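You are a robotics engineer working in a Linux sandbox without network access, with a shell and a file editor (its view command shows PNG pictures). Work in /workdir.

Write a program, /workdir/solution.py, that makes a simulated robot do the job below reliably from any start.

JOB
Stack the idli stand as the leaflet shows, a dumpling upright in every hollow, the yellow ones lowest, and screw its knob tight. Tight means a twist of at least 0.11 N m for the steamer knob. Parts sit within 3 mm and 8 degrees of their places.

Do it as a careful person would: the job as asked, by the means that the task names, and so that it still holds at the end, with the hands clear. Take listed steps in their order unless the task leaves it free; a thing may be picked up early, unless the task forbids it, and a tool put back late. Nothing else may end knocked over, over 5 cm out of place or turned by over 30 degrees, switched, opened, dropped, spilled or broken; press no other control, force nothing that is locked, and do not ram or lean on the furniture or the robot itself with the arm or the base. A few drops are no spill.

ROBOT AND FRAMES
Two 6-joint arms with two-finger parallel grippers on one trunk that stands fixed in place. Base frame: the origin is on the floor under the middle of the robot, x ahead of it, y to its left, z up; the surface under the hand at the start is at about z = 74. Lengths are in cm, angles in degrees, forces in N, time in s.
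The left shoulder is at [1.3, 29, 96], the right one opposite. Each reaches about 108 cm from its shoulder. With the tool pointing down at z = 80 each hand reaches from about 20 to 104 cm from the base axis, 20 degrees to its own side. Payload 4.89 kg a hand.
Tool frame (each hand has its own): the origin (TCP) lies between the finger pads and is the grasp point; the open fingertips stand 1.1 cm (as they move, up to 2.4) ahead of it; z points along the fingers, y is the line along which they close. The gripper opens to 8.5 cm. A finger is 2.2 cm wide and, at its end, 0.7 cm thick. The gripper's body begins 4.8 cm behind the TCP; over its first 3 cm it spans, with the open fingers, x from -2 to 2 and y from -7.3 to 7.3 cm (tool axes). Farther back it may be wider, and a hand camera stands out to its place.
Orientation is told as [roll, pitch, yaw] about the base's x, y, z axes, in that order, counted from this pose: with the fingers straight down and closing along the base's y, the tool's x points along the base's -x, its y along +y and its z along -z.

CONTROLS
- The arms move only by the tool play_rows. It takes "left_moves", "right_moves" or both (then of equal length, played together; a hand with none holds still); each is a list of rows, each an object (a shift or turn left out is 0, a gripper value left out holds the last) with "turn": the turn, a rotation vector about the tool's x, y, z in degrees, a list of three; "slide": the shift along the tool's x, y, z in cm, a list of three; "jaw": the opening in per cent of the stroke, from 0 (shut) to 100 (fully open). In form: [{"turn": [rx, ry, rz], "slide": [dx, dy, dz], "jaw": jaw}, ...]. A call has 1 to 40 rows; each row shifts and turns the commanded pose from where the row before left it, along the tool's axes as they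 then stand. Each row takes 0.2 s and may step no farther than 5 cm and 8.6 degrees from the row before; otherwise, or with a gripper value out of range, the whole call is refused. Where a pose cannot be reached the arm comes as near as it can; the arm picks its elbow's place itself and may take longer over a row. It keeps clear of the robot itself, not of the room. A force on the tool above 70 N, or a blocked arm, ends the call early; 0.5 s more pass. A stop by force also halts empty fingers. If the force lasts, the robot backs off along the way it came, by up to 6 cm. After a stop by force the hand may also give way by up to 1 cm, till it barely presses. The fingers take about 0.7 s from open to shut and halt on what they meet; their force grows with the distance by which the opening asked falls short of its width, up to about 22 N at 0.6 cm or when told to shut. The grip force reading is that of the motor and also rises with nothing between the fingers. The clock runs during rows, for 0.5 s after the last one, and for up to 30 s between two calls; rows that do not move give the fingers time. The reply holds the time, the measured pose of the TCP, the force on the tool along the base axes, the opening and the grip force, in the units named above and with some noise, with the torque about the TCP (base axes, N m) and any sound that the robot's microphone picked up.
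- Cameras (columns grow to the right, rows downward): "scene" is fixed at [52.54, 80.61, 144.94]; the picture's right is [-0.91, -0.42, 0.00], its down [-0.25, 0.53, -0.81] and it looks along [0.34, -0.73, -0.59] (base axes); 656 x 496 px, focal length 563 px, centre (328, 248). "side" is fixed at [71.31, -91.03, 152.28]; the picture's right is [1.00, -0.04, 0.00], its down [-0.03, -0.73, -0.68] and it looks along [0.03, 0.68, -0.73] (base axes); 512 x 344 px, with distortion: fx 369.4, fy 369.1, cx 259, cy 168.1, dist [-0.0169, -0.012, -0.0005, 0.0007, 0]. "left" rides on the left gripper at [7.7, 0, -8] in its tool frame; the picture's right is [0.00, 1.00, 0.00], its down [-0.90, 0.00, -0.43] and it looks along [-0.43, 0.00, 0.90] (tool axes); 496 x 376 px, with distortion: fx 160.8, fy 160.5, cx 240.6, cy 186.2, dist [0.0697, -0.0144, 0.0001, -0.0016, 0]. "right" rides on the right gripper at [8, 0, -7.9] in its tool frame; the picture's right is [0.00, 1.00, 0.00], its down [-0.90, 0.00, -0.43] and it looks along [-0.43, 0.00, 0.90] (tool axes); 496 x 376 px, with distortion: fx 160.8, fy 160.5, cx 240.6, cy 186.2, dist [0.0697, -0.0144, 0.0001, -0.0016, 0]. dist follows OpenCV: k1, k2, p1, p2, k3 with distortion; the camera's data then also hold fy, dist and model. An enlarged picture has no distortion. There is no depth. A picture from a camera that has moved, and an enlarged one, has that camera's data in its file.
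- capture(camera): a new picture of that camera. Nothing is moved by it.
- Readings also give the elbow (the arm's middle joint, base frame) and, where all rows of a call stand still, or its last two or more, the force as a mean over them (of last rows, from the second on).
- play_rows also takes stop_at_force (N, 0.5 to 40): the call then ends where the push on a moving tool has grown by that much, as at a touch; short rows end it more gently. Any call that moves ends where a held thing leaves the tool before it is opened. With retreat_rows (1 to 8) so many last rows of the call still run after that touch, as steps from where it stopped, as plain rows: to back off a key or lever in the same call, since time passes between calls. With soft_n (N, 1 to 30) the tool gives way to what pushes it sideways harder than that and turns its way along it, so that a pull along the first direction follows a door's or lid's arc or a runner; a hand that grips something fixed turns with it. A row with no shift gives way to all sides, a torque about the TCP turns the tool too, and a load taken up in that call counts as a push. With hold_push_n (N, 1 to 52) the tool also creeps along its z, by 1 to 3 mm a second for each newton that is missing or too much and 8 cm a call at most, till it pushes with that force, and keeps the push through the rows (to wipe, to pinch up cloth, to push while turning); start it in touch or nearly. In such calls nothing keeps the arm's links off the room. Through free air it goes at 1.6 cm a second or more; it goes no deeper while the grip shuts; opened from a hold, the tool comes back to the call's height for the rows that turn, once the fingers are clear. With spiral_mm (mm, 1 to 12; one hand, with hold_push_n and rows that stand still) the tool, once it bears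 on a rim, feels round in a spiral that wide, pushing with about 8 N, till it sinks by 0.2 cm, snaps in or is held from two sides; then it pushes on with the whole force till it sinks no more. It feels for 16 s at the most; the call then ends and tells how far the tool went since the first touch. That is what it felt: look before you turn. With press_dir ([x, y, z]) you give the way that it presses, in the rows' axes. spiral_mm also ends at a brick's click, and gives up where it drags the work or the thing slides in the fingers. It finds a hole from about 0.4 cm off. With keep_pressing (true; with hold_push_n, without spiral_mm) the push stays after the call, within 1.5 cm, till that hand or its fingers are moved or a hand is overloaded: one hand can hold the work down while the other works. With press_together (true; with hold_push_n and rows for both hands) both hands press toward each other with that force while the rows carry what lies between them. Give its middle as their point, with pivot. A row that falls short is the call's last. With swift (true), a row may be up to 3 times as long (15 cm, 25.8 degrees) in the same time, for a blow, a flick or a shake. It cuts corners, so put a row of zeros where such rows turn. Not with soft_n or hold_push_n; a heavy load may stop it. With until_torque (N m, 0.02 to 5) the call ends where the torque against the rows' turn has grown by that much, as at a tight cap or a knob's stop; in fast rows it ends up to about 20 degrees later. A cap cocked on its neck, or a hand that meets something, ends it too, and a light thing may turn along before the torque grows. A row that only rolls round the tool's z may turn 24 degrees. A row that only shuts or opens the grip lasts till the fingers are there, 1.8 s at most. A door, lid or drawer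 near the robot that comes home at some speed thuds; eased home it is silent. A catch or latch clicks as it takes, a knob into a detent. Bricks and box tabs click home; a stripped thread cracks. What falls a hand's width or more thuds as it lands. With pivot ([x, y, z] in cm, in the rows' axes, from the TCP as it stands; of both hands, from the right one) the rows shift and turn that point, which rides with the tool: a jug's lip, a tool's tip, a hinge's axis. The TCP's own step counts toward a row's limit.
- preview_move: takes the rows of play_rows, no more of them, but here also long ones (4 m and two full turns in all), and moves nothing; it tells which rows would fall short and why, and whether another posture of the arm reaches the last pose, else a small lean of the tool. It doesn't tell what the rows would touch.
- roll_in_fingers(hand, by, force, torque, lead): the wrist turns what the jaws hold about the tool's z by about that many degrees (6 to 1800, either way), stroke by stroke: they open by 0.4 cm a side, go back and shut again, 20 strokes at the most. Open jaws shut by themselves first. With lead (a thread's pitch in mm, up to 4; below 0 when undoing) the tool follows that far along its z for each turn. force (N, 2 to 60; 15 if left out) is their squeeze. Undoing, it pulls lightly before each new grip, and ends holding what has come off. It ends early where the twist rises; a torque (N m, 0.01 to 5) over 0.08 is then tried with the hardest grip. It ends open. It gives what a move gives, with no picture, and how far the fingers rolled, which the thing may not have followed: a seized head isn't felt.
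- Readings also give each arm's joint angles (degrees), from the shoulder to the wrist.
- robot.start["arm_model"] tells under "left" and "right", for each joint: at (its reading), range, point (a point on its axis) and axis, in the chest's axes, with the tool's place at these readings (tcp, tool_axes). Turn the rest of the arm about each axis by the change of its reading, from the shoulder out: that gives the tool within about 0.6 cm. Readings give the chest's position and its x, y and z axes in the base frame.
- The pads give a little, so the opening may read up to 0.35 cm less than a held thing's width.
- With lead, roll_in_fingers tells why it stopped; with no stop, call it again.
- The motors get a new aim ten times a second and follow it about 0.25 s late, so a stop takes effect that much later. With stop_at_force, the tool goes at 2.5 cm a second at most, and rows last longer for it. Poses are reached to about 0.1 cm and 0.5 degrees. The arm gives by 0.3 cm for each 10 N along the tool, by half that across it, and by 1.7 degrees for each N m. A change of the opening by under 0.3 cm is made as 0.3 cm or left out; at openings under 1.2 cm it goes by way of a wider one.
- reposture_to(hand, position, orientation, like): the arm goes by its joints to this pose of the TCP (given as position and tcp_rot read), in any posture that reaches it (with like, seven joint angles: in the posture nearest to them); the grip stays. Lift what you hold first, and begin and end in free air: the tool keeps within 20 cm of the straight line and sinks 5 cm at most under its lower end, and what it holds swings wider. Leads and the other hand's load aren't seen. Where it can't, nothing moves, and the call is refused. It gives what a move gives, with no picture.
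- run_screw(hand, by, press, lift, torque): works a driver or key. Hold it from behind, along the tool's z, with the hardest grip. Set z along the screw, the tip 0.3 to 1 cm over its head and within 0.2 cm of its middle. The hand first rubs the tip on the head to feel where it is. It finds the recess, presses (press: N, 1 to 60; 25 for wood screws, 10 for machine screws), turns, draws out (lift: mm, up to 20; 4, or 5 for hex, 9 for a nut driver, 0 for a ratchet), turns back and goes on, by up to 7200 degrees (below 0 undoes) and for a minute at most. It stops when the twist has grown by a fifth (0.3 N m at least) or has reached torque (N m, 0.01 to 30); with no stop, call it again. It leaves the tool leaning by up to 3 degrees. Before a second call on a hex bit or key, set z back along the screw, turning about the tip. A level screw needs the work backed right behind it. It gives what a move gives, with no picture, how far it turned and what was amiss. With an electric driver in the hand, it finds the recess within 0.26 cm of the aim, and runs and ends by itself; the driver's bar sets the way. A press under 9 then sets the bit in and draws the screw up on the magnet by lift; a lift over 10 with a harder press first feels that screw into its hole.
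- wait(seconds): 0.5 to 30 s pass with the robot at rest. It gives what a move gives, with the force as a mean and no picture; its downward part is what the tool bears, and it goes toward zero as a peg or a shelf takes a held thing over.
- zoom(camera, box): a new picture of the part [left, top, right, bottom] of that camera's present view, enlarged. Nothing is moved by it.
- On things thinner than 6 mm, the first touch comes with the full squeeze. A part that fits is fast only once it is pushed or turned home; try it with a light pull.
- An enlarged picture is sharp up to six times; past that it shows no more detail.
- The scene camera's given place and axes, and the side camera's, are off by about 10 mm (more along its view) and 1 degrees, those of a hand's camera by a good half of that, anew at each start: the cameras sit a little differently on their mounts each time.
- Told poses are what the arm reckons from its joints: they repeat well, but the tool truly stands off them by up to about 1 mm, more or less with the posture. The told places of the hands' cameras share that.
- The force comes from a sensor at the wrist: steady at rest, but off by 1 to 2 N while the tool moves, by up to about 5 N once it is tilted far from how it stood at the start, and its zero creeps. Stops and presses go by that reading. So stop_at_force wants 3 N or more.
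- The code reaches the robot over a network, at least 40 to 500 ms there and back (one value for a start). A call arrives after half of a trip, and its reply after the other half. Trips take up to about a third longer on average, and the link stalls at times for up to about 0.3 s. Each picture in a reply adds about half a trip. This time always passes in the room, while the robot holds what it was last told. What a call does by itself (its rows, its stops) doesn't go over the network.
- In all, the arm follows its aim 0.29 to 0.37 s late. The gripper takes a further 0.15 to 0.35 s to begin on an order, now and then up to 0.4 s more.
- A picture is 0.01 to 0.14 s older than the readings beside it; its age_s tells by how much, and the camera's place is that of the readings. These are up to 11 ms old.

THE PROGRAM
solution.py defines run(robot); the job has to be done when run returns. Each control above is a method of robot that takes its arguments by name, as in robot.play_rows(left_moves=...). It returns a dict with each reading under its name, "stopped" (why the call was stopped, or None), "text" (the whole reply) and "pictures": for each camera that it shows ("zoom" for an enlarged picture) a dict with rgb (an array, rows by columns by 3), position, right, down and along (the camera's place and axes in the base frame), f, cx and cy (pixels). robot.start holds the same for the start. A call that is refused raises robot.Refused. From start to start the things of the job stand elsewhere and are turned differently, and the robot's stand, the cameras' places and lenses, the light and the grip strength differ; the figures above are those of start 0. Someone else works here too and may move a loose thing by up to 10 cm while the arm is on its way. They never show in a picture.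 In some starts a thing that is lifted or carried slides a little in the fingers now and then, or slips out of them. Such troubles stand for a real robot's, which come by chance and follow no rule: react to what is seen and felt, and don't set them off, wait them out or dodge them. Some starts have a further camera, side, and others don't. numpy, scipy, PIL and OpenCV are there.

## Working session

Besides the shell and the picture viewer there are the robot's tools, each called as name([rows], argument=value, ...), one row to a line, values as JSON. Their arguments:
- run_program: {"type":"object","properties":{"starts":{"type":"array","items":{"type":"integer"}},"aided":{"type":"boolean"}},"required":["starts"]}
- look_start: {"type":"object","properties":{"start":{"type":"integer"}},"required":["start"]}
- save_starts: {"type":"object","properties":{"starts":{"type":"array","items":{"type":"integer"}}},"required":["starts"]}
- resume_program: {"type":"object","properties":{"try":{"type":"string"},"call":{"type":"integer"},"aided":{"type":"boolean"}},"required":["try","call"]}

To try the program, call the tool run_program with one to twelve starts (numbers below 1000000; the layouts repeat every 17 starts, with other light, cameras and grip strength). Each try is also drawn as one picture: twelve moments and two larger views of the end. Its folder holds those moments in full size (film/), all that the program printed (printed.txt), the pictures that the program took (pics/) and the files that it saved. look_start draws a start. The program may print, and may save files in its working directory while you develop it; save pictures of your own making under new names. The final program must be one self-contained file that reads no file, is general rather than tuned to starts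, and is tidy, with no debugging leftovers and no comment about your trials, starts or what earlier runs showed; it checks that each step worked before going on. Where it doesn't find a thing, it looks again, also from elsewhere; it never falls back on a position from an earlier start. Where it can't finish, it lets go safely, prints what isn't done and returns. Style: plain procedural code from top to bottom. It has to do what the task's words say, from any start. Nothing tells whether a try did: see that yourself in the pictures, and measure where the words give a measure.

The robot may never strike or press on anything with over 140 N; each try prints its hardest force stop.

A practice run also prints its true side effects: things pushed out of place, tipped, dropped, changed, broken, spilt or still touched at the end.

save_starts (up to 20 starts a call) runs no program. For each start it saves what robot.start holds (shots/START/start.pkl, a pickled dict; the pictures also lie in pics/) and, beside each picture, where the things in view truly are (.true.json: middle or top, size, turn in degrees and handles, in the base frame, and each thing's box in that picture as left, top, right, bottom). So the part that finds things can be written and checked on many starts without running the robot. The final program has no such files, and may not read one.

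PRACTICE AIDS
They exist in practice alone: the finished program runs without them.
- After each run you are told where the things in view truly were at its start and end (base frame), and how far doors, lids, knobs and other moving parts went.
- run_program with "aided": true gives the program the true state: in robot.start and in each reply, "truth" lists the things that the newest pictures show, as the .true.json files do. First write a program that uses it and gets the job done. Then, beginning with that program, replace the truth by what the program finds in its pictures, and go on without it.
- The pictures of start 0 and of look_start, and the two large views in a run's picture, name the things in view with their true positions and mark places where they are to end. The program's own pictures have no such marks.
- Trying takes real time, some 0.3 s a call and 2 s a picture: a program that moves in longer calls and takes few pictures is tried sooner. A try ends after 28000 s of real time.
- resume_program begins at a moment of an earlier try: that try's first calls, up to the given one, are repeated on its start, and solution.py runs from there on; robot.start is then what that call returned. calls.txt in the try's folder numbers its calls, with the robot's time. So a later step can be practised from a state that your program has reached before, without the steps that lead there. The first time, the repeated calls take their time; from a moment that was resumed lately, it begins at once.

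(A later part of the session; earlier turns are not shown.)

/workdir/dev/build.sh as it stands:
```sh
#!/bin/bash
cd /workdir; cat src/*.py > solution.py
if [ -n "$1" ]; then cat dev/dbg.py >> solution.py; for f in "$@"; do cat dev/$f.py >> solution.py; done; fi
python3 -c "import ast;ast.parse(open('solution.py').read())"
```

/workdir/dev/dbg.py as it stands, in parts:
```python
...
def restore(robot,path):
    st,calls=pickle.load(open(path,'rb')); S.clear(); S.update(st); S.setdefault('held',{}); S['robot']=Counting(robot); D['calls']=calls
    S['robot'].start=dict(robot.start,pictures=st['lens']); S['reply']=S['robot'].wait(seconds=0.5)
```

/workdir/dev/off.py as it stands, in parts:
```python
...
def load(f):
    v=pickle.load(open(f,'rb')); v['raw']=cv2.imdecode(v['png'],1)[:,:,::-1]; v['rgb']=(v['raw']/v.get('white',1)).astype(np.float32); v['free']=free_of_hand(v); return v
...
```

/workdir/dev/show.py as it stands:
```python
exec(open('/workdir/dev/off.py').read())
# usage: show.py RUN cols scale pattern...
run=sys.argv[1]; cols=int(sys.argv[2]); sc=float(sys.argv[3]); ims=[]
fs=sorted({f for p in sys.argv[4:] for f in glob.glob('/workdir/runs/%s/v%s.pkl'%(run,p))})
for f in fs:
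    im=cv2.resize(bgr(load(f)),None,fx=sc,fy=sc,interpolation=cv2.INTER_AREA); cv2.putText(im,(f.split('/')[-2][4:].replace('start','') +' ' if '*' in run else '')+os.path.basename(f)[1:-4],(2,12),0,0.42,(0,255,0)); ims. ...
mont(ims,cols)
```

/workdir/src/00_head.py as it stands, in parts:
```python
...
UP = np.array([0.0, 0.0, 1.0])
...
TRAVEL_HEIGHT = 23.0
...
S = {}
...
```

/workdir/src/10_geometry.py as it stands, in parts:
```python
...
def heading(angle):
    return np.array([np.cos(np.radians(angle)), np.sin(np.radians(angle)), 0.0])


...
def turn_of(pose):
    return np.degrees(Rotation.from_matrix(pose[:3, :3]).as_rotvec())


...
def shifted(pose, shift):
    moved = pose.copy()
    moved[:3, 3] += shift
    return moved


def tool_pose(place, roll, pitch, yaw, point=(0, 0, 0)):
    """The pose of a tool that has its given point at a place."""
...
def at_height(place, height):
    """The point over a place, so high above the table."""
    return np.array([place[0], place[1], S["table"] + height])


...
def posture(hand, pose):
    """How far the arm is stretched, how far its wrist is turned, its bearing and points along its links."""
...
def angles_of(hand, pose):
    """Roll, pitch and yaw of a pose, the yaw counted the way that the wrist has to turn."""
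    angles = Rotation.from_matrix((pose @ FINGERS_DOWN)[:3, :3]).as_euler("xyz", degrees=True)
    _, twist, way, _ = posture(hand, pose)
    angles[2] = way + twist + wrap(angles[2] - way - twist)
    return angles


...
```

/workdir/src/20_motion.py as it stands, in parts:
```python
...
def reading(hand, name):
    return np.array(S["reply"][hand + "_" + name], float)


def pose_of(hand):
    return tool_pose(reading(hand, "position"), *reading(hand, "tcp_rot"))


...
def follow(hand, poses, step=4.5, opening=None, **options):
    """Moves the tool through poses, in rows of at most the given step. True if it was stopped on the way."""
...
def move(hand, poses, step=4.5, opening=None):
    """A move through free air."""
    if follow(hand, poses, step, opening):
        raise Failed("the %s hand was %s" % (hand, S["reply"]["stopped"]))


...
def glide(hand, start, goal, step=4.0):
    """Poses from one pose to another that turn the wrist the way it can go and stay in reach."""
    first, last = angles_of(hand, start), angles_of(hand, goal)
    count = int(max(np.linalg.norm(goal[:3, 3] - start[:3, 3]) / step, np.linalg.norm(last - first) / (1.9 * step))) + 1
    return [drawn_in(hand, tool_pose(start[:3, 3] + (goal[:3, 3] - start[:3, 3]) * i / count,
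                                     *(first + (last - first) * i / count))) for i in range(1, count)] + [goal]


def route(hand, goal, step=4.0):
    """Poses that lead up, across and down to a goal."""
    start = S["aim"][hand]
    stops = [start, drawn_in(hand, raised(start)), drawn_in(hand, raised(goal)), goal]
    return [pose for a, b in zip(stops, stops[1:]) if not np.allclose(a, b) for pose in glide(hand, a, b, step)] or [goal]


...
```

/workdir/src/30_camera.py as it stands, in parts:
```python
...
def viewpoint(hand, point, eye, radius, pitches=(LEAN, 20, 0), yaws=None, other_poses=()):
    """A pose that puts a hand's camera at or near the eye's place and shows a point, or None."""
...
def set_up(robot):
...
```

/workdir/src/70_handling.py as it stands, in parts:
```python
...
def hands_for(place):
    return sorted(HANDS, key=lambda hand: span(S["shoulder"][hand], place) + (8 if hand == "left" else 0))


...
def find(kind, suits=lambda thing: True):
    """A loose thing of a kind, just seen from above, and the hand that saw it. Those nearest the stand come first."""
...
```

View /workdir/runs/016_start40/film.png

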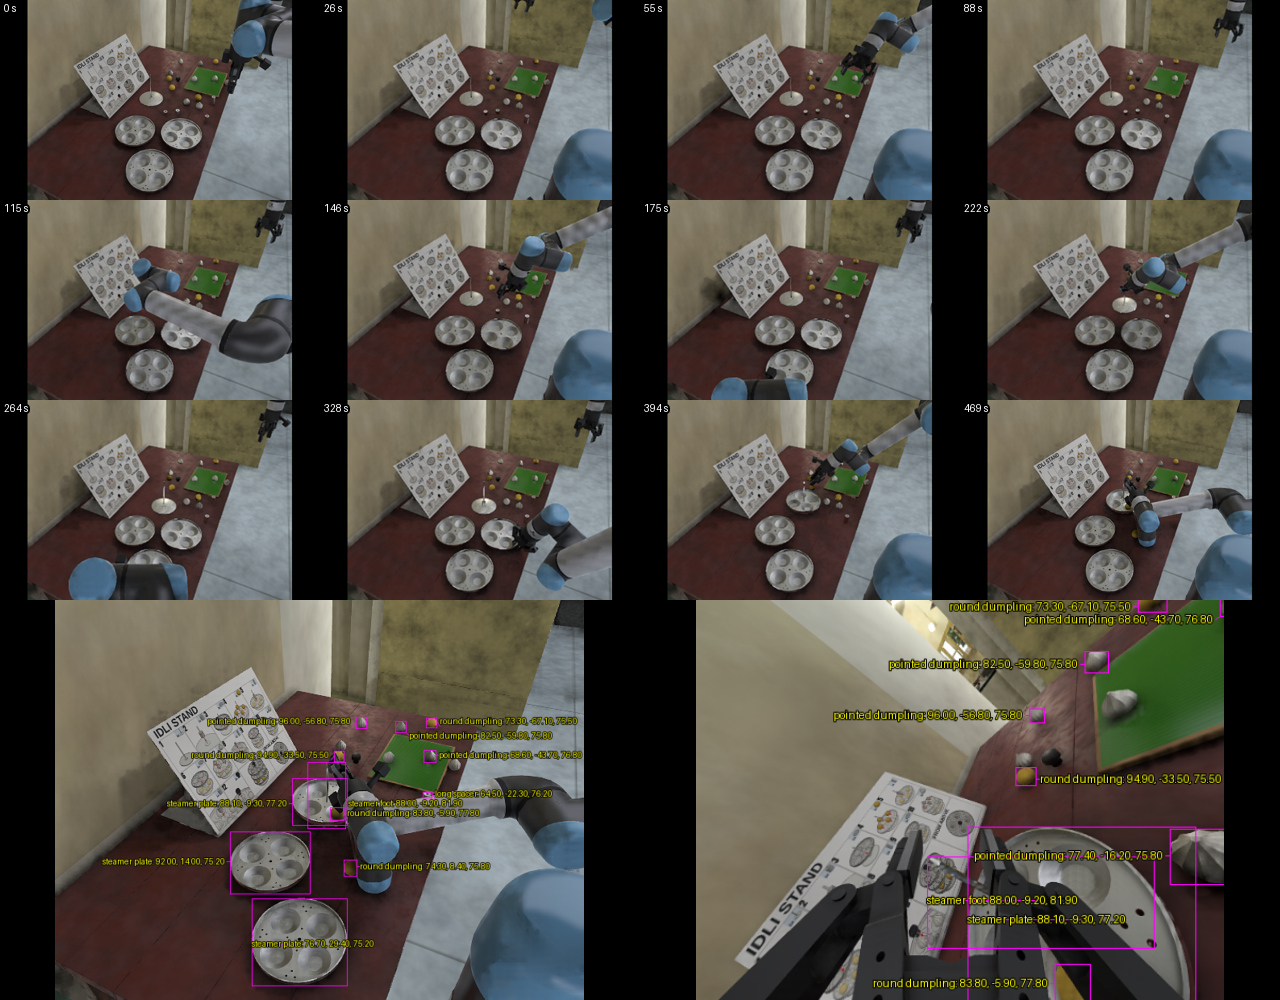

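```bash
cd /workdir && cat > /tmp/a.py <<'E'
exec(open('/workdir/dev/off.py').read())
st,calls=pickle.load(open('/workdir/runs/016_start40/state_dumpling_1_0.pkl','rb')); S.update(st)
v=load(glob.glob('/workdir/runs/016_start40/v096*')[0]); p=v['tool']
print(p, angles_of('right',p), posture('right',p)[:3]); print(posture('right',p)[3][[2,5,9,19]])
S['aim']['right']=p; S['load']['right']=np.zeros((0,3))
place=at_height((66,6),1.7); print(hands_for(place))
for g in ([tool_pose(at_height(S['shoulder']['right'] + [42, -12, 0], TRAVEL_HEIGHT + 5),0,0,np.clip(angles_of('right',p)[2],-120,120))]):
    for q in route('right',g)[:12]: print(q[:3,3],angles_of('right',q),np.array(posture('right',q)[:3]))
E
python3 /tmp/a.py; tail -8 runs/016_start40/calls.txt; ls runs/016_start40/film runs/016_start40/pics | tail -22 | tr '\n' ' '; python3 dev/show.py 016_start40 3 0.6 '089*' '096*' '057*'
```

```text
[[ 0.32 -0.64  0.7  64.62]
 [-0.27 -0.77 -0.58  7.16]
 [ 0.91 -0.   -0.42 81.69]
 [ 0.    0.    0.    1.  ]] [ -0.23  65.09 139.83] (np.float64(64.93551435787514), np.float64(98.66394278375158), np.float64(46.36581485406392))
[[ 47.78  21.24  91.88]
 [ 40.95  14.07  90.5 ]
 [ 50.65   4.83  90.5 ]
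 [ 31.2  -15.57 117.75]]
['right', 'left']
[64.62  7.16 85.51] [ -0.23  65.09 139.83] [64.72 98.66 46.37]
[64.62  7.16 89.32] [ -0.23  65.09 139.83] [64.74 98.66 46.37]
[64.62  7.16 93.14] [ -0.23  65.09 139.83] [64.97 98.66 46.37]
[64.62  7.16 96.95] [ -0.23  65.09 139.83] [65.43 98.66 46.37]
[63.58  3.34 97.26] [ -0.22  61.02 138.59] [62.36 99.28 44.25]
[62.54 -0.49 97.58] [ -0.2   56.95 137.35] [ 59.39 100.34  41.84]
[61.5  -4.31 97.89] [ -0.19  52.88 136.11] [ 56.52 101.77  39.09]
[60.46 -8.13 98.2 ] [ -0.17  48.82 134.87] [ 53.78 103.56  35.97]
[ 59.42 -11.95  98.51] [ -0.16  44.75 133.63] [ 51.2  105.71  32.44]
[ 58.38 -15.78  98.83] [ -0.15  40.68 132.39] [ 48.8  108.24  28.45]
[ 57.35 -19.6   99.14] [ -0.13  36.61 131.15] [ 46.62 111.18  23.95]
[ 56.31 -23.42  99.45] [ -0.12  32.54 129.91] [ 44.71 114.54  18.92]
243 459.6 s play_rows
244 461.1 s play_rows
245 462.8 s play_rows
246 462.8 s zoom
247 464.9 s play_rows
248 466.1 s wait
249 467.4 s wait
250 469.1 s play_rows
242_zoom.json 242_zoom.png 250_zoom.json 250_zoom.png 251_zoom.json 251_zoom.png 259_zoom.json 259_zoom.png 260_zoom.json 260_zoom.png 262_zoom.json 262_zoom.png 264_zoom.json 264_zoom.png 266_zoom.json 266_zoom.png 268_zoom.json 268_zoom.png 271_zoom.json 271_zoom.png 284_zoom.json 284_zoom.png 
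```

View /tmp/v0.png

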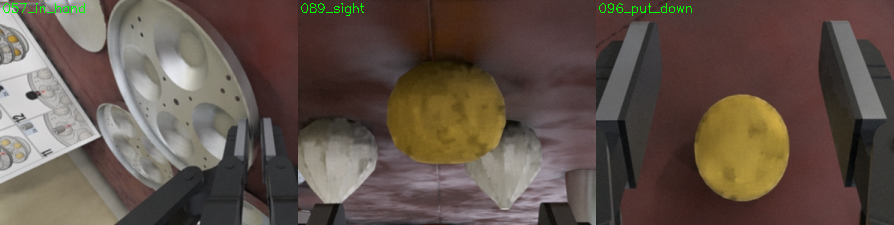

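```bash
cd /workdir && cat > dev/r3.py <<'E'
def run(robot):
    restore(robot,'/workdir/runs/016_start40/state_dumpling_1_0.pkl')
    hand='right'; S['aim'][hand]=pose_of(hand); S['load'][hand]=np.zeros((0,3))
    print(S['reply']['right_joint angles'],S['reply']['right_elbow'],reading(hand,'position'),reading(hand,'tcp_rot'),posture(hand,pose_of(hand))[:3])
    m=pickle.load(open('/workdir/shots/6/start.pkl','rb'))['arm_model']['right']; print(m['range'],m['at'])
    S['things'].append({'kind':'round','at':at_height((66,6),1.7),'misses':-1})
    place=at_height((66,6),1.7)
    goal=viewpoint(hand,place,at_height(place-[4,0,0],37.2),16,pitches=(20,0,40))
    for q in route(hand,goal)[:9]: print(q[:3,3],angles_of(hand,q))
    up=S['aim'][hand][2,:3]
    print(robot.preview_move(right_moves=[{'slide':(3.8*up).tolist()}]*4)['text'])
    for i in range(4):
        follow(hand,[shifted(S['aim'][hand],3.8*UP)])
        print(S['reply']['time_s'],S['reply']['stopped'],S['reply']['right_joint angles'],reading(hand,'position'),reading(hand,'tcp_rot'))
        if S['reply']['stopped']: break
E
dev/build.sh r3
```

```text
(no output)
```

resume_program(try="runs/016_start40", call=246)

```text
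start 40: the program ran to its end; ended at 468 s after 6 calls; force stops 0; side effects: none; picture: runs/017_start40/film.png
truly, at the start (base frame, cm): steamer foot middle [96.7, -11.8, 81.9], turned 169.0 degrees; short spacer middle [84.4, -3.5, 75.0], turned 81.0 degrees; steamer plate middle [72.0, 7.0, 75.2], turned -90.0 degrees; round dumpling middle [72.7, -22.2, 75.5], turned -135.0 degrees; round dumpling middle [73.3, -67.1, 75.5], turned -49.0 degrees; round dumpling middle [94.9, -33.5, 75.5], turned -180.0 degrees; round dumpling middle [89.6, -25.1, 75.5], turned 123.0 degrees; long spacer middle [63.9, -6.4, 76.2], turned 174.0 degrees; steamer plate middle [76.7, 29.4, 75.2], turned -75.0 degrees; pointed dumpling middle [68.6, -43.7, 76.8], turned 60.0 degrees; pointed dumpling middle [70.2, -15.8, 75.8], turned -77.0 degrees; pointed dumpling middle [96.0, -56.8, 75.8], turned 98.0 degrees; pointed dumpling middle [82.5, -59.8, 75.8], turned -38.0 degrees; long spacer middle [64.5, -22.3, 76.2], turned 97.0 degrees; steamer plate middle [92.0, 14.0, 75.2], turned -50.0 degrees; pointed dumpling middle [77.4, -16.2, 75.8], turned 82.0 degrees
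truly, at the end (base frame, cm): steamer foot middle [87.7, -9.0, 81.9], turned 169.0 degrees; short spacer middle [66.1, 44.0, 75.0], turned 122.0 degrees; steamer plate middle [87.8, -9.0, 77.2], turned -86.0 degrees; round dumpling middle [65.1, 6.9, 75.5], turned -164.0 degrees; round dumpling middle [73.3, -67.1, 75.5], turned -49.0 degrees; round dumpling middle [94.9, -33.5, 75.5], turned -180.0 degrees; round dumpling middle [84.1, -5.8, 77.8], turned 135.0 degrees; long spacer middle [63.9, -6.4, 76.2], turned 174.0 degrees; steamer plate middle [76.7, 29.4, 75.2], turned -75.0 degrees; pointed dumpling middle [68.6, -43.7, 76.8], turned 60.0 degrees; pointed dumpling middle [70.2, -15.8, 75.8], turned -77.0 degrees; pointed dumpling middle [96.0, -56.8, 75.8], turned 98.0 degrees; pointed dumpling middle [82.5, -59.8, 75.8], turned -38.0 degrees; long spacer middle [64.5, -22.3, 76.2], turned 97.0 degrees; steamer plate middle [92.0, 14.0, 75.2], turned -50.0 degrees; pointed dumpling middle [77.4, -16.2, 75.8], turned 82.0 degrees
[46.4, 59.3, 0.0, 74.5, 141.7, 154.9, -98.6] [30.69, -15.1, 117.7] [64.73  7.24 81.75] [ -0.2  65.2 139.8] (65.08927541552168, 98.57401907253673, 46.36218746386804)
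[[-170.0, 170.0], [-95.0, 112.0], [0.0, 0.0], [2.0, 164.0], [-66.0, 273.0], [-170.0, 170.0], [-175.0, 175.0]] [-17.96, -10.09, 0.0, 114.85, 104.76, 89.99, -17.94]
[64.73  7.24 85.55] [ -0.2  65.2 139.8]
[64.73  7.24 89.35] [ -0.2  65.2 139.8]
[64.73  7.24 93.15] [ -0.2  65.2 139.8]
[64.73  7.24 96.95] [ -0.2  65.2 139.8]
[63.65  7.58 97.62] [ -0.17  57.67 139.8 ]
[62.57  7.91 98.29] [ -0.13  50.13 139.8 ]
[61.49  8.25 98.96] [ -0.1  42.6 139.8]
[60.4   8.58 99.64] [ -0.07  35.07 139.8 ]
[ 59.32   8.92 100.31] [ -0.03  27.53 139.8 ]
every row is in reach
465.1 None [46.3, 55.8, 0.0, 74.8, 138.6, 154.9, -98.7] [64.81  7.26 85.54] [ -0.2  65.2 139.9]
466.2 None [46.3, 52.5, 0.0, 74.8, 135.3, 154.9, -98.7] [64.79  7.23 89.33] [ -0.2  65.2 139.9]
467.3 None [46.3, 49.4, 0.0, 74.3, 131.7, 154.9, -98.7] [64.82  7.2  93.16] [ -0.2  65.2 139.8]
468.4 None [46.3, 46.7, 0.0, 73.1, 127.8, 154.9, -98.8] [64.85  7.23 96.91] [ -0.1  65.2 139.9]
```

```bash
cd /workdir && cat > dev/r3.py <<'E'
def run(robot):
    restore(robot,'/workdir/runs/016_start40/state_dumpling_1_0.pkl')
    hand='right'; S['aim'][hand]=pose_of(hand); S['load'][hand]=np.zeros((0,3))
    S['things'].append({'kind':'round','at':at_height((66,6),1.7),'misses':-1})
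    real=robot.play_rows
    class R(Counting):
        def play_rows(s,**k):
            rows=k.get('right_moves'); print(list(k),len(rows or []),[(np.round(r.get('slide',0),1).tolist(),np.round(r.get('turn',0),1).tolist()) for r in (rows or [])][:8])
            print(robot.preview_move(**k)['text'][:300]); r=real(**k); print(r['stopped'],r['right_joint angles'],r['time_s']); return r
    st=S['robot'].start; S['robot']=R(robot); S['robot'].start=st
    try: find('round')
    except Failed as e: print(e)
E
dev/build.sh r3; ls -la runs/016_start40/film | tail -5
```

```text
-rw-r--r-- 1 agent agent 239101 Jan  1  1970 07_222s.png
-rw-r--r-- 1 agent agent 240248 Jan  1  1970 08_264s.png
-rw-r--r-- 1 agent agent 243631 Jan  1  1970 09_328s.png
-rw-r--r-- 1 agent agent 239048 Jan  1  1970 10_394s.png
-rw-r--r-- 1 agent agent 269877 Jan  1  1970 11_469s.png
```

resume_program(try="runs/016_start40", call=246)

```text
start 40: the program ran to its end; ended at 467 s after 3 calls; force stops 1, the hardest at 355 N; side effects: pressed on red table with the arm or base; picture: runs/018_start40/film.png
truly, at the start (base frame, cm): steamer foot middle [96.7, -11.8, 81.9], turned 169.0 degrees; short spacer middle [84.4, -3.5, 75.0], turned 81.0 degrees; steamer plate middle [72.0, 7.0, 75.2], turned -90.0 degrees; round dumpling middle [72.7, -22.2, 75.5], turned -135.0 degrees; round dumpling middle [73.3, -67.1, 75.5], turned -49.0 degrees; round dumpling middle [94.9, -33.5, 75.5], turned -180.0 degrees; round dumpling middle [89.6, -25.1, 75.5], turned 123.0 degrees; long spacer middle [63.9, -6.4, 76.2], turned 174.0 degrees; steamer plate middle [76.7, 29.4, 75.2], turned -75.0 degrees; pointed dumpling middle [68.6, -43.7, 76.8], turned 60.0 degrees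; pointed dumpling middle [70.2, -15.8, 75.8], turned -77.0 degrees; pointed dumpling middle [96.0, -56.8, 75.8], turned 98.0 degrees; pointed dumpling middle [82.5, -59.8, 75.8], turned -38.0 degrees; long spacer middle [64.5, -22.3, 76.2], turned 97.0 degrees; steamer plate middle [92.0, 14.0, 75.2], turned -50.0 degrees; pointed dumpling middle [77.4, -16.2, 75.8], turned 82.0 degrees
truly, at the end (base frame, cm): steamer foot middle [87.7, -9.0, 81.9], turned 169.0 degrees; short spacer middle [66.1, 44.0, 75.0], turned 122.0 degrees; steamer plate middle [87.8, -9.0, 77.2], turned -86.0 degrees; round dumpling middle [72.6, 10.8, 75.5], turned -157.0 degrees; round dumpling middle [73.3, -67.1, 75.5], turned -49.0 degrees; round dumpling middle [94.9, -33.5, 75.5], turned -180.0 degrees; round dumpling middle [84.1, -5.8, 77.8], turned 135.0 degrees; long spacer middle [63.9, -6.4, 76.2], turned 174.0 degrees; steamer plate middle [76.7, 29.4, 75.2], turned -75.0 degrees; pointed dumpling middle [68.6, -43.7, 76.8], turned 60.0 degrees; pointed dumpling middle [70.2, -15.8, 75.8], turned -77.0 degrees; pointed dumpling middle [96.0, -56.8, 75.8], turned 98.0 degrees; pointed dumpling middle [82.5, -59.8, 75.8], turned -38.0 degrees; long spacer middle [64.5, -22.3, 76.2], turned 97.0 degrees; steamer plate middle [92.0, 14.0, 75.2], turned -50.0 degrees; pointed dumpling middle [77.4, -16.2, 75.8], turned 82.0 degrees
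['right_moves'] 11 [([3.4, -0.0, -1.6], [0.0, -0.0, -0.0]), ([3.4, -0.0, -1.6], [-0.0, 0.0, -0.0]), ([3.4, -0.0, -1.6], [-0.0, 0.0, -0.0]), ([3.4, -0.0, -1.6], [-0.0, 0.0, 0.0]), ([0.2, 0.4, -1.2], [-0.0, -7.5, 0.0]), ([0.0, 0.4, -1.2], [-0.0, -7.5, 0.0]), ([-0.2, 0.4, -1.2], [-0.0, -7.5, 0.0]), ([-0.3, 0.4, -1.2], [-0.0, -7.5, 0.0])]
every row is in reach
stopped in row 3 (right hand): the force on the tool passed its limit at 355 N (the readings are from after the stop); the commanded pose is now the measured one [39.2, 76.7, 0.0, 47.5, 143.5, 158.5, -102.9] 466.9
the right hand was stopped in row 3 (right hand): the force on the tool passed its limit at 355 N (the readings are from after the stop); the commanded pose is now the measured one
```

```bash
cd /workdir && cat > dev/r3.py <<'E'
def run(robot):
    set_up(robot); hand='right'; place=np.array([62,-25,112.])
    move(hand,route(hand,tool_pose(place,0,0,0)))
    for pitch in (40,45,50,55,65,-45):
        out=[]
        for yaw in range(-150,151,15):
            move(hand,glide(hand,S['aim'][hand],tool_pose(place,0,0,yaw)),9) if False else None
            start=tool_pose(place,0,0,yaw); goal=tool_pose(place,0,pitch,yaw)
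            rows=[];last=S['aim'][hand]
            for p in (tool_pose(place,0,0,yaw/2),start,goal):
                ch=np.linalg.inv(last)@p; rows.append({'slide':ch[:3,3].tolist(),'turn':turn_of(ch).tolist()}); last=p
            t=robot.preview_move(right_moves=rows)['text']
            way=posture(hand,goal)[2]; ask=np.degrees(np.arcsin(goal[:3,2]@heading(way+90)))
            if 'every row' not in t: out.append((yaw,round(ask),t[38:130]))
        print(pitch,[o[:2] for o in out],{o[2][:70] for o in out[:1]})
    for pitch in (45,50,55,60,65):
      for yaw in (75,105,135):
        move(hand,glide(hand,S['aim'][hand],tool_pose(place,0,0,yaw)),opening=3.0)
        goal=tool_pose(place,0,pitch,yaw); follow(hand,glide(hand,S['aim'][hand],goal)); a=pose_of(hand); t0=S['reply']['time_s']
        follow(hand,[shifted(goal,7*UP)],opening=8.5); b=pose_of(hand)
        print(pitch,yaw,S['reply']['right_joint angles'][5],'%.1f %.1f %.1fs'%(np.linalg.norm(a[:3,3]-place),np.linalg.norm(b[:3,3]-place-7*UP),S['reply']['time_s']-t0),S['reply']['stopped'])
        if abs(S['reply']['right_joint angles'][5]-90)>85 or S['reply']['right_joint angles'][5]<0: return
E
dev/build.sh r3
```

```text
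(no output)
```

resume_program(try="runs/013_start6", call=1)

```text
start 6: the program crashed; ended at 0 s after 0 calls; force stops 0; side effects: none; picture: runs/019_start6/film.png
truly, at the start (base frame, cm): steamer foot middle [96.7, -11.8, 81.9], turned 169.0 degrees; short spacer middle [84.4, -3.5, 75.0], turned 81.0 degrees; steamer plate middle [72.0, 7.0, 75.2], turned -90.0 degrees; round dumpling middle [72.7, -22.2, 75.5], turned -135.0 degrees; round dumpling middle [73.3, -67.1, 75.5], turned -49.0 degrees; round dumpling middle [94.9, -33.5, 75.5], turned -180.0 degrees; round dumpling middle [89.6, -25.1, 75.5], turned 123.0 degrees; long spacer middle [63.9, -6.4, 76.2], turned 174.0 degrees; steamer plate middle [76.7, 29.4, 75.2], turned -75.0 degrees; pointed dumpling middle [68.6, -43.7, 76.8], turned 60.0 degrees; pointed dumpling middle [70.2, -15.8, 75.8], turned -77.0 degrees; pointed dumpling middle [96.0, -56.8, 75.8], turned 98.0 degrees; pointed dumpling middle [82.5, -59.8, 75.8], turned -38.0 degrees; long spacer middle [64.5, -22.3, 76.2], turned 97.0 degrees; steamer plate middle [92.0, 14.0, 75.2], turned -50.0 degrees; pointed dumpling middle [77.4, -16.2, 75.8], turned 82.0 degrees
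truly, at the end (base frame, cm): steamer foot middle [96.7, -11.8, 81.9], turned 169.0 degrees; short spacer middle [84.4, -3.5, 75.0], turned 81.0 degrees; steamer plate middle [72.0, 7.0, 75.2], turned -90.0 degrees; round dumpling middle [72.7, -22.2, 75.5], turned -135.0 degrees; round dumpling middle [73.3, -67.1, 75.5], turned -49.0 degrees; round dumpling middle [94.9, -33.5, 75.5], turned -180.0 degrees; round dumpling middle [89.6, -25.1, 75.5], turned 123.0 degrees; long spacer middle [63.9, -6.4, 76.2], turned 174.0 degrees; steamer plate middle [76.7, 29.4, 75.2], turned -75.0 degrees; pointed dumpling middle [68.6, -43.7, 76.8], turned 60.0 degrees; pointed dumpling middle [70.2, -15.8, 75.8], turned -77.0 degrees; pointed dumpling middle [96.0, -56.8, 75.8], turned 98.0 degrees; pointed dumpling middle [82.5, -59.8, 75.8], turned -38.0 degrees; long spacer middle [64.5, -22.3, 76.2], turned 97.0 degrees; steamer plate middle [92.0, 14.0, 75.2], turned -50.0 degrees; pointed dumpling middle [77.4, -16.2, 75.8], turned 82.0 degrees
Traceback (most recent call last):
  File "solution.py", line 1828, in run
    set_up(robot); hand='right'; place=np.array([62,-25,112.])
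    ~~~~~~^^^^^^^
  File "solution.py", line 477, in set_up
    S["mount"][hand] = np.linalg.inv(pose_of(hand)) @ told_camera(start["pictures"][hand])
                                                                  ~~~~~~~~~~~~~~~~~^^^^^^
KeyError: 'right'
```

run_program(starts=[6])

```text
start 6: the program ran to its end; ended at 146 s after 172 calls; force stops 0; side effects: none; picture: runs/020_start6/film.png
truly, at the start (base frame, cm): steamer foot middle [96.7, -11.8, 81.9], turned 169.0 degrees; short spacer middle [84.4, -3.5, 75.0], turned 81.0 degrees; steamer plate middle [72.0, 7.0, 75.2], turned -90.0 degrees; round dumpling middle [72.7, -22.2, 75.5], turned -135.0 degrees; round dumpling middle [73.3, -67.1, 75.5], turned -49.0 degrees; round dumpling middle [94.9, -33.5, 75.5], turned -180.0 degrees; round dumpling middle [89.6, -25.1, 75.5], turned 123.0 degrees; long spacer middle [63.9, -6.4, 76.2], turned 174.0 degrees; steamer plate middle [76.7, 29.4, 75.2], turned -75.0 degrees; pointed dumpling middle [68.6, -43.7, 76.8], turned 60.0 degrees; pointed dumpling middle [70.2, -15.8, 75.8], turned -77.0 degrees; pointed dumpling middle [96.0, -56.8, 75.8], turned 98.0 degrees; pointed dumpling middle [82.5, -59.8, 75.8], turned -38.0 degrees; long spacer middle [64.5, -22.3, 76.2], turned 97.0 degrees; steamer plate middle [92.0, 14.0, 75.2], turned -50.0 degrees; pointed dumpling middle [77.4, -16.2, 75.8], turned 82.0 degrees
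truly, at the end (base frame, cm): steamer foot middle [96.7, -11.8, 81.9], turned 169.0 degrees; short spacer middle [84.4, -3.5, 75.0], turned 81.0 degrees; steamer plate middle [72.0, 7.0, 75.2], turned -90.0 degrees; round dumpling middle [72.7, -22.2, 75.5], turned -135.0 degrees; round dumpling middle [73.3, -67.1, 75.5], turned -49.0 degrees; round dumpling middle [94.9, -33.5, 75.5], turned -180.0 degrees; round dumpling middle [89.6, -25.1, 75.5], turned 123.0 degrees; long spacer middle [63.9, -6.4, 76.2], turned 174.0 degrees; steamer plate middle [76.7, 29.4, 75.2], turned -75.0 degrees; pointed dumpling middle [68.6, -43.7, 76.8], turned 60.0 degrees; pointed dumpling middle [70.2, -15.8, 75.8], turned -77.0 degrees; pointed dumpling middle [96.0, -56.8, 75.8], turned 98.0 degrees; pointed dumpling middle [82.5, -59.8, 75.8], turned -38.0 degrees; long spacer middle [64.5, -22.3, 76.2], turned 97.0 degrees; steamer plate middle [92.0, 14.0, 75.2], turned -50.0 degrees; pointed dumpling middle [77.4, -16.2, 75.8], turned 82.0 degrees
40 [] set()
45 [] set()
50 [] set()
55 [] set()
65 [(15, -7), (120, -65)] {'w 3: joint 3 at its end (1 is at the shoulder); short by 0.2 cm and 6.'}
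-45 [] set()
45 75 126.4 0.0 0.1 2.1s None
45 105 134.7 0.0 0.1 1.5s None
45 135 129.5 0.1 0.1 2.2s None
50 75 129.5 0.1 0.1 2.1s None
50 105 139.4 0.1 0.0 2.2s None
50 135 134.1 0.1 0.1 2.2s None
55 75 132.3 0.1 0.1 2.2s None
55 105 144.1 0.1 0.1 2.1s None
55 135 138.6 0.1 0.1 2.2s None
60 75 134.7 0.0 0.1 2.2s None
60 105 148.5 0.1 0.1 2.2s None
60 135 143.2 0.1 0.1 2.2s None
65 75 136.9 0.1 0.1 2.2s None
65 105 152.3 0.1 0.1 2.1s None
65 135 146.8 0.1 0.1 2.2s None
```

```bash
cd /workdir && python3 dev/show.py 016_start40 3 0.8 '076*' '08[0123]*' '066*'; grep -E "set|held d|top plate|squeeze|fit|carry" runs/016_start34/log.txt | cut -c1-170; sed -n 214,224p runs/016_start40/calls.txt | tr '\n' ' '
```

```text
5 c50 t97 settle [86.64 -7.19 74.19] [86.64 -7.19 74.19] []
13 c74 t144 squeeze 0.00 1.88 29.8
14 c75 t146 carry [5 5 5 5 5 6 6 6 6 6 6 5 5 5 5]
29 c104 t197 carry [ 7  7  7  7  7  7  9  9 10 19 20 20 20 21 21  8]
38 c123 t233 top plate 0.81 [ 0.17 -0.08 -0.03] 0.21 0.16
49 c216 t398 fit round 0.018 0.30 [ 72.72 -57.72  75.34] -0.00 [(0.026, 131)]
52 c222 t411 squeeze 3.40 3.64 0.0
53 c223 t412 squeeze 3.09 3.08 2.6
54 c224 t414 carry [ 6  6  6  6  6  6  6  6  6  6  6  6  6  6  6  6  6  6  6  6  6  6  6  6  6  6  6  6  6  6  6  6  6  6  6  6  7  7  9 10 10 11 13 14 15 15 14 14 15 16 
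55 c227 t429 top plate 0.47 [ 0.2  -0.12  0.  ] 0.23 0.36
56 c228 t429 held dumpling [90.22 -3.45 81.88] [0.24 0.02 0.01] 0.42 3.08 2.9
57 c235 t439 top plate 0.62 [-0.11 -0.41 -0.01] 0.23 0.17
58 c236 t439 set [90.21 -3.92 77.64] [ 0.14 -0.24  0.01] 0.85
214 407.4 s play_rows 215 407.5 s zoom 216 407.7 s zoom 217 409.1 s play_rows 218 410.9 s play_rows 219 412.0 s play_rows 220 413.5 s play_rows 221 415.2 s play_rows 222 416.9 s play_rows 223 417.0 s zoom 224 417.1 s zoom 
```

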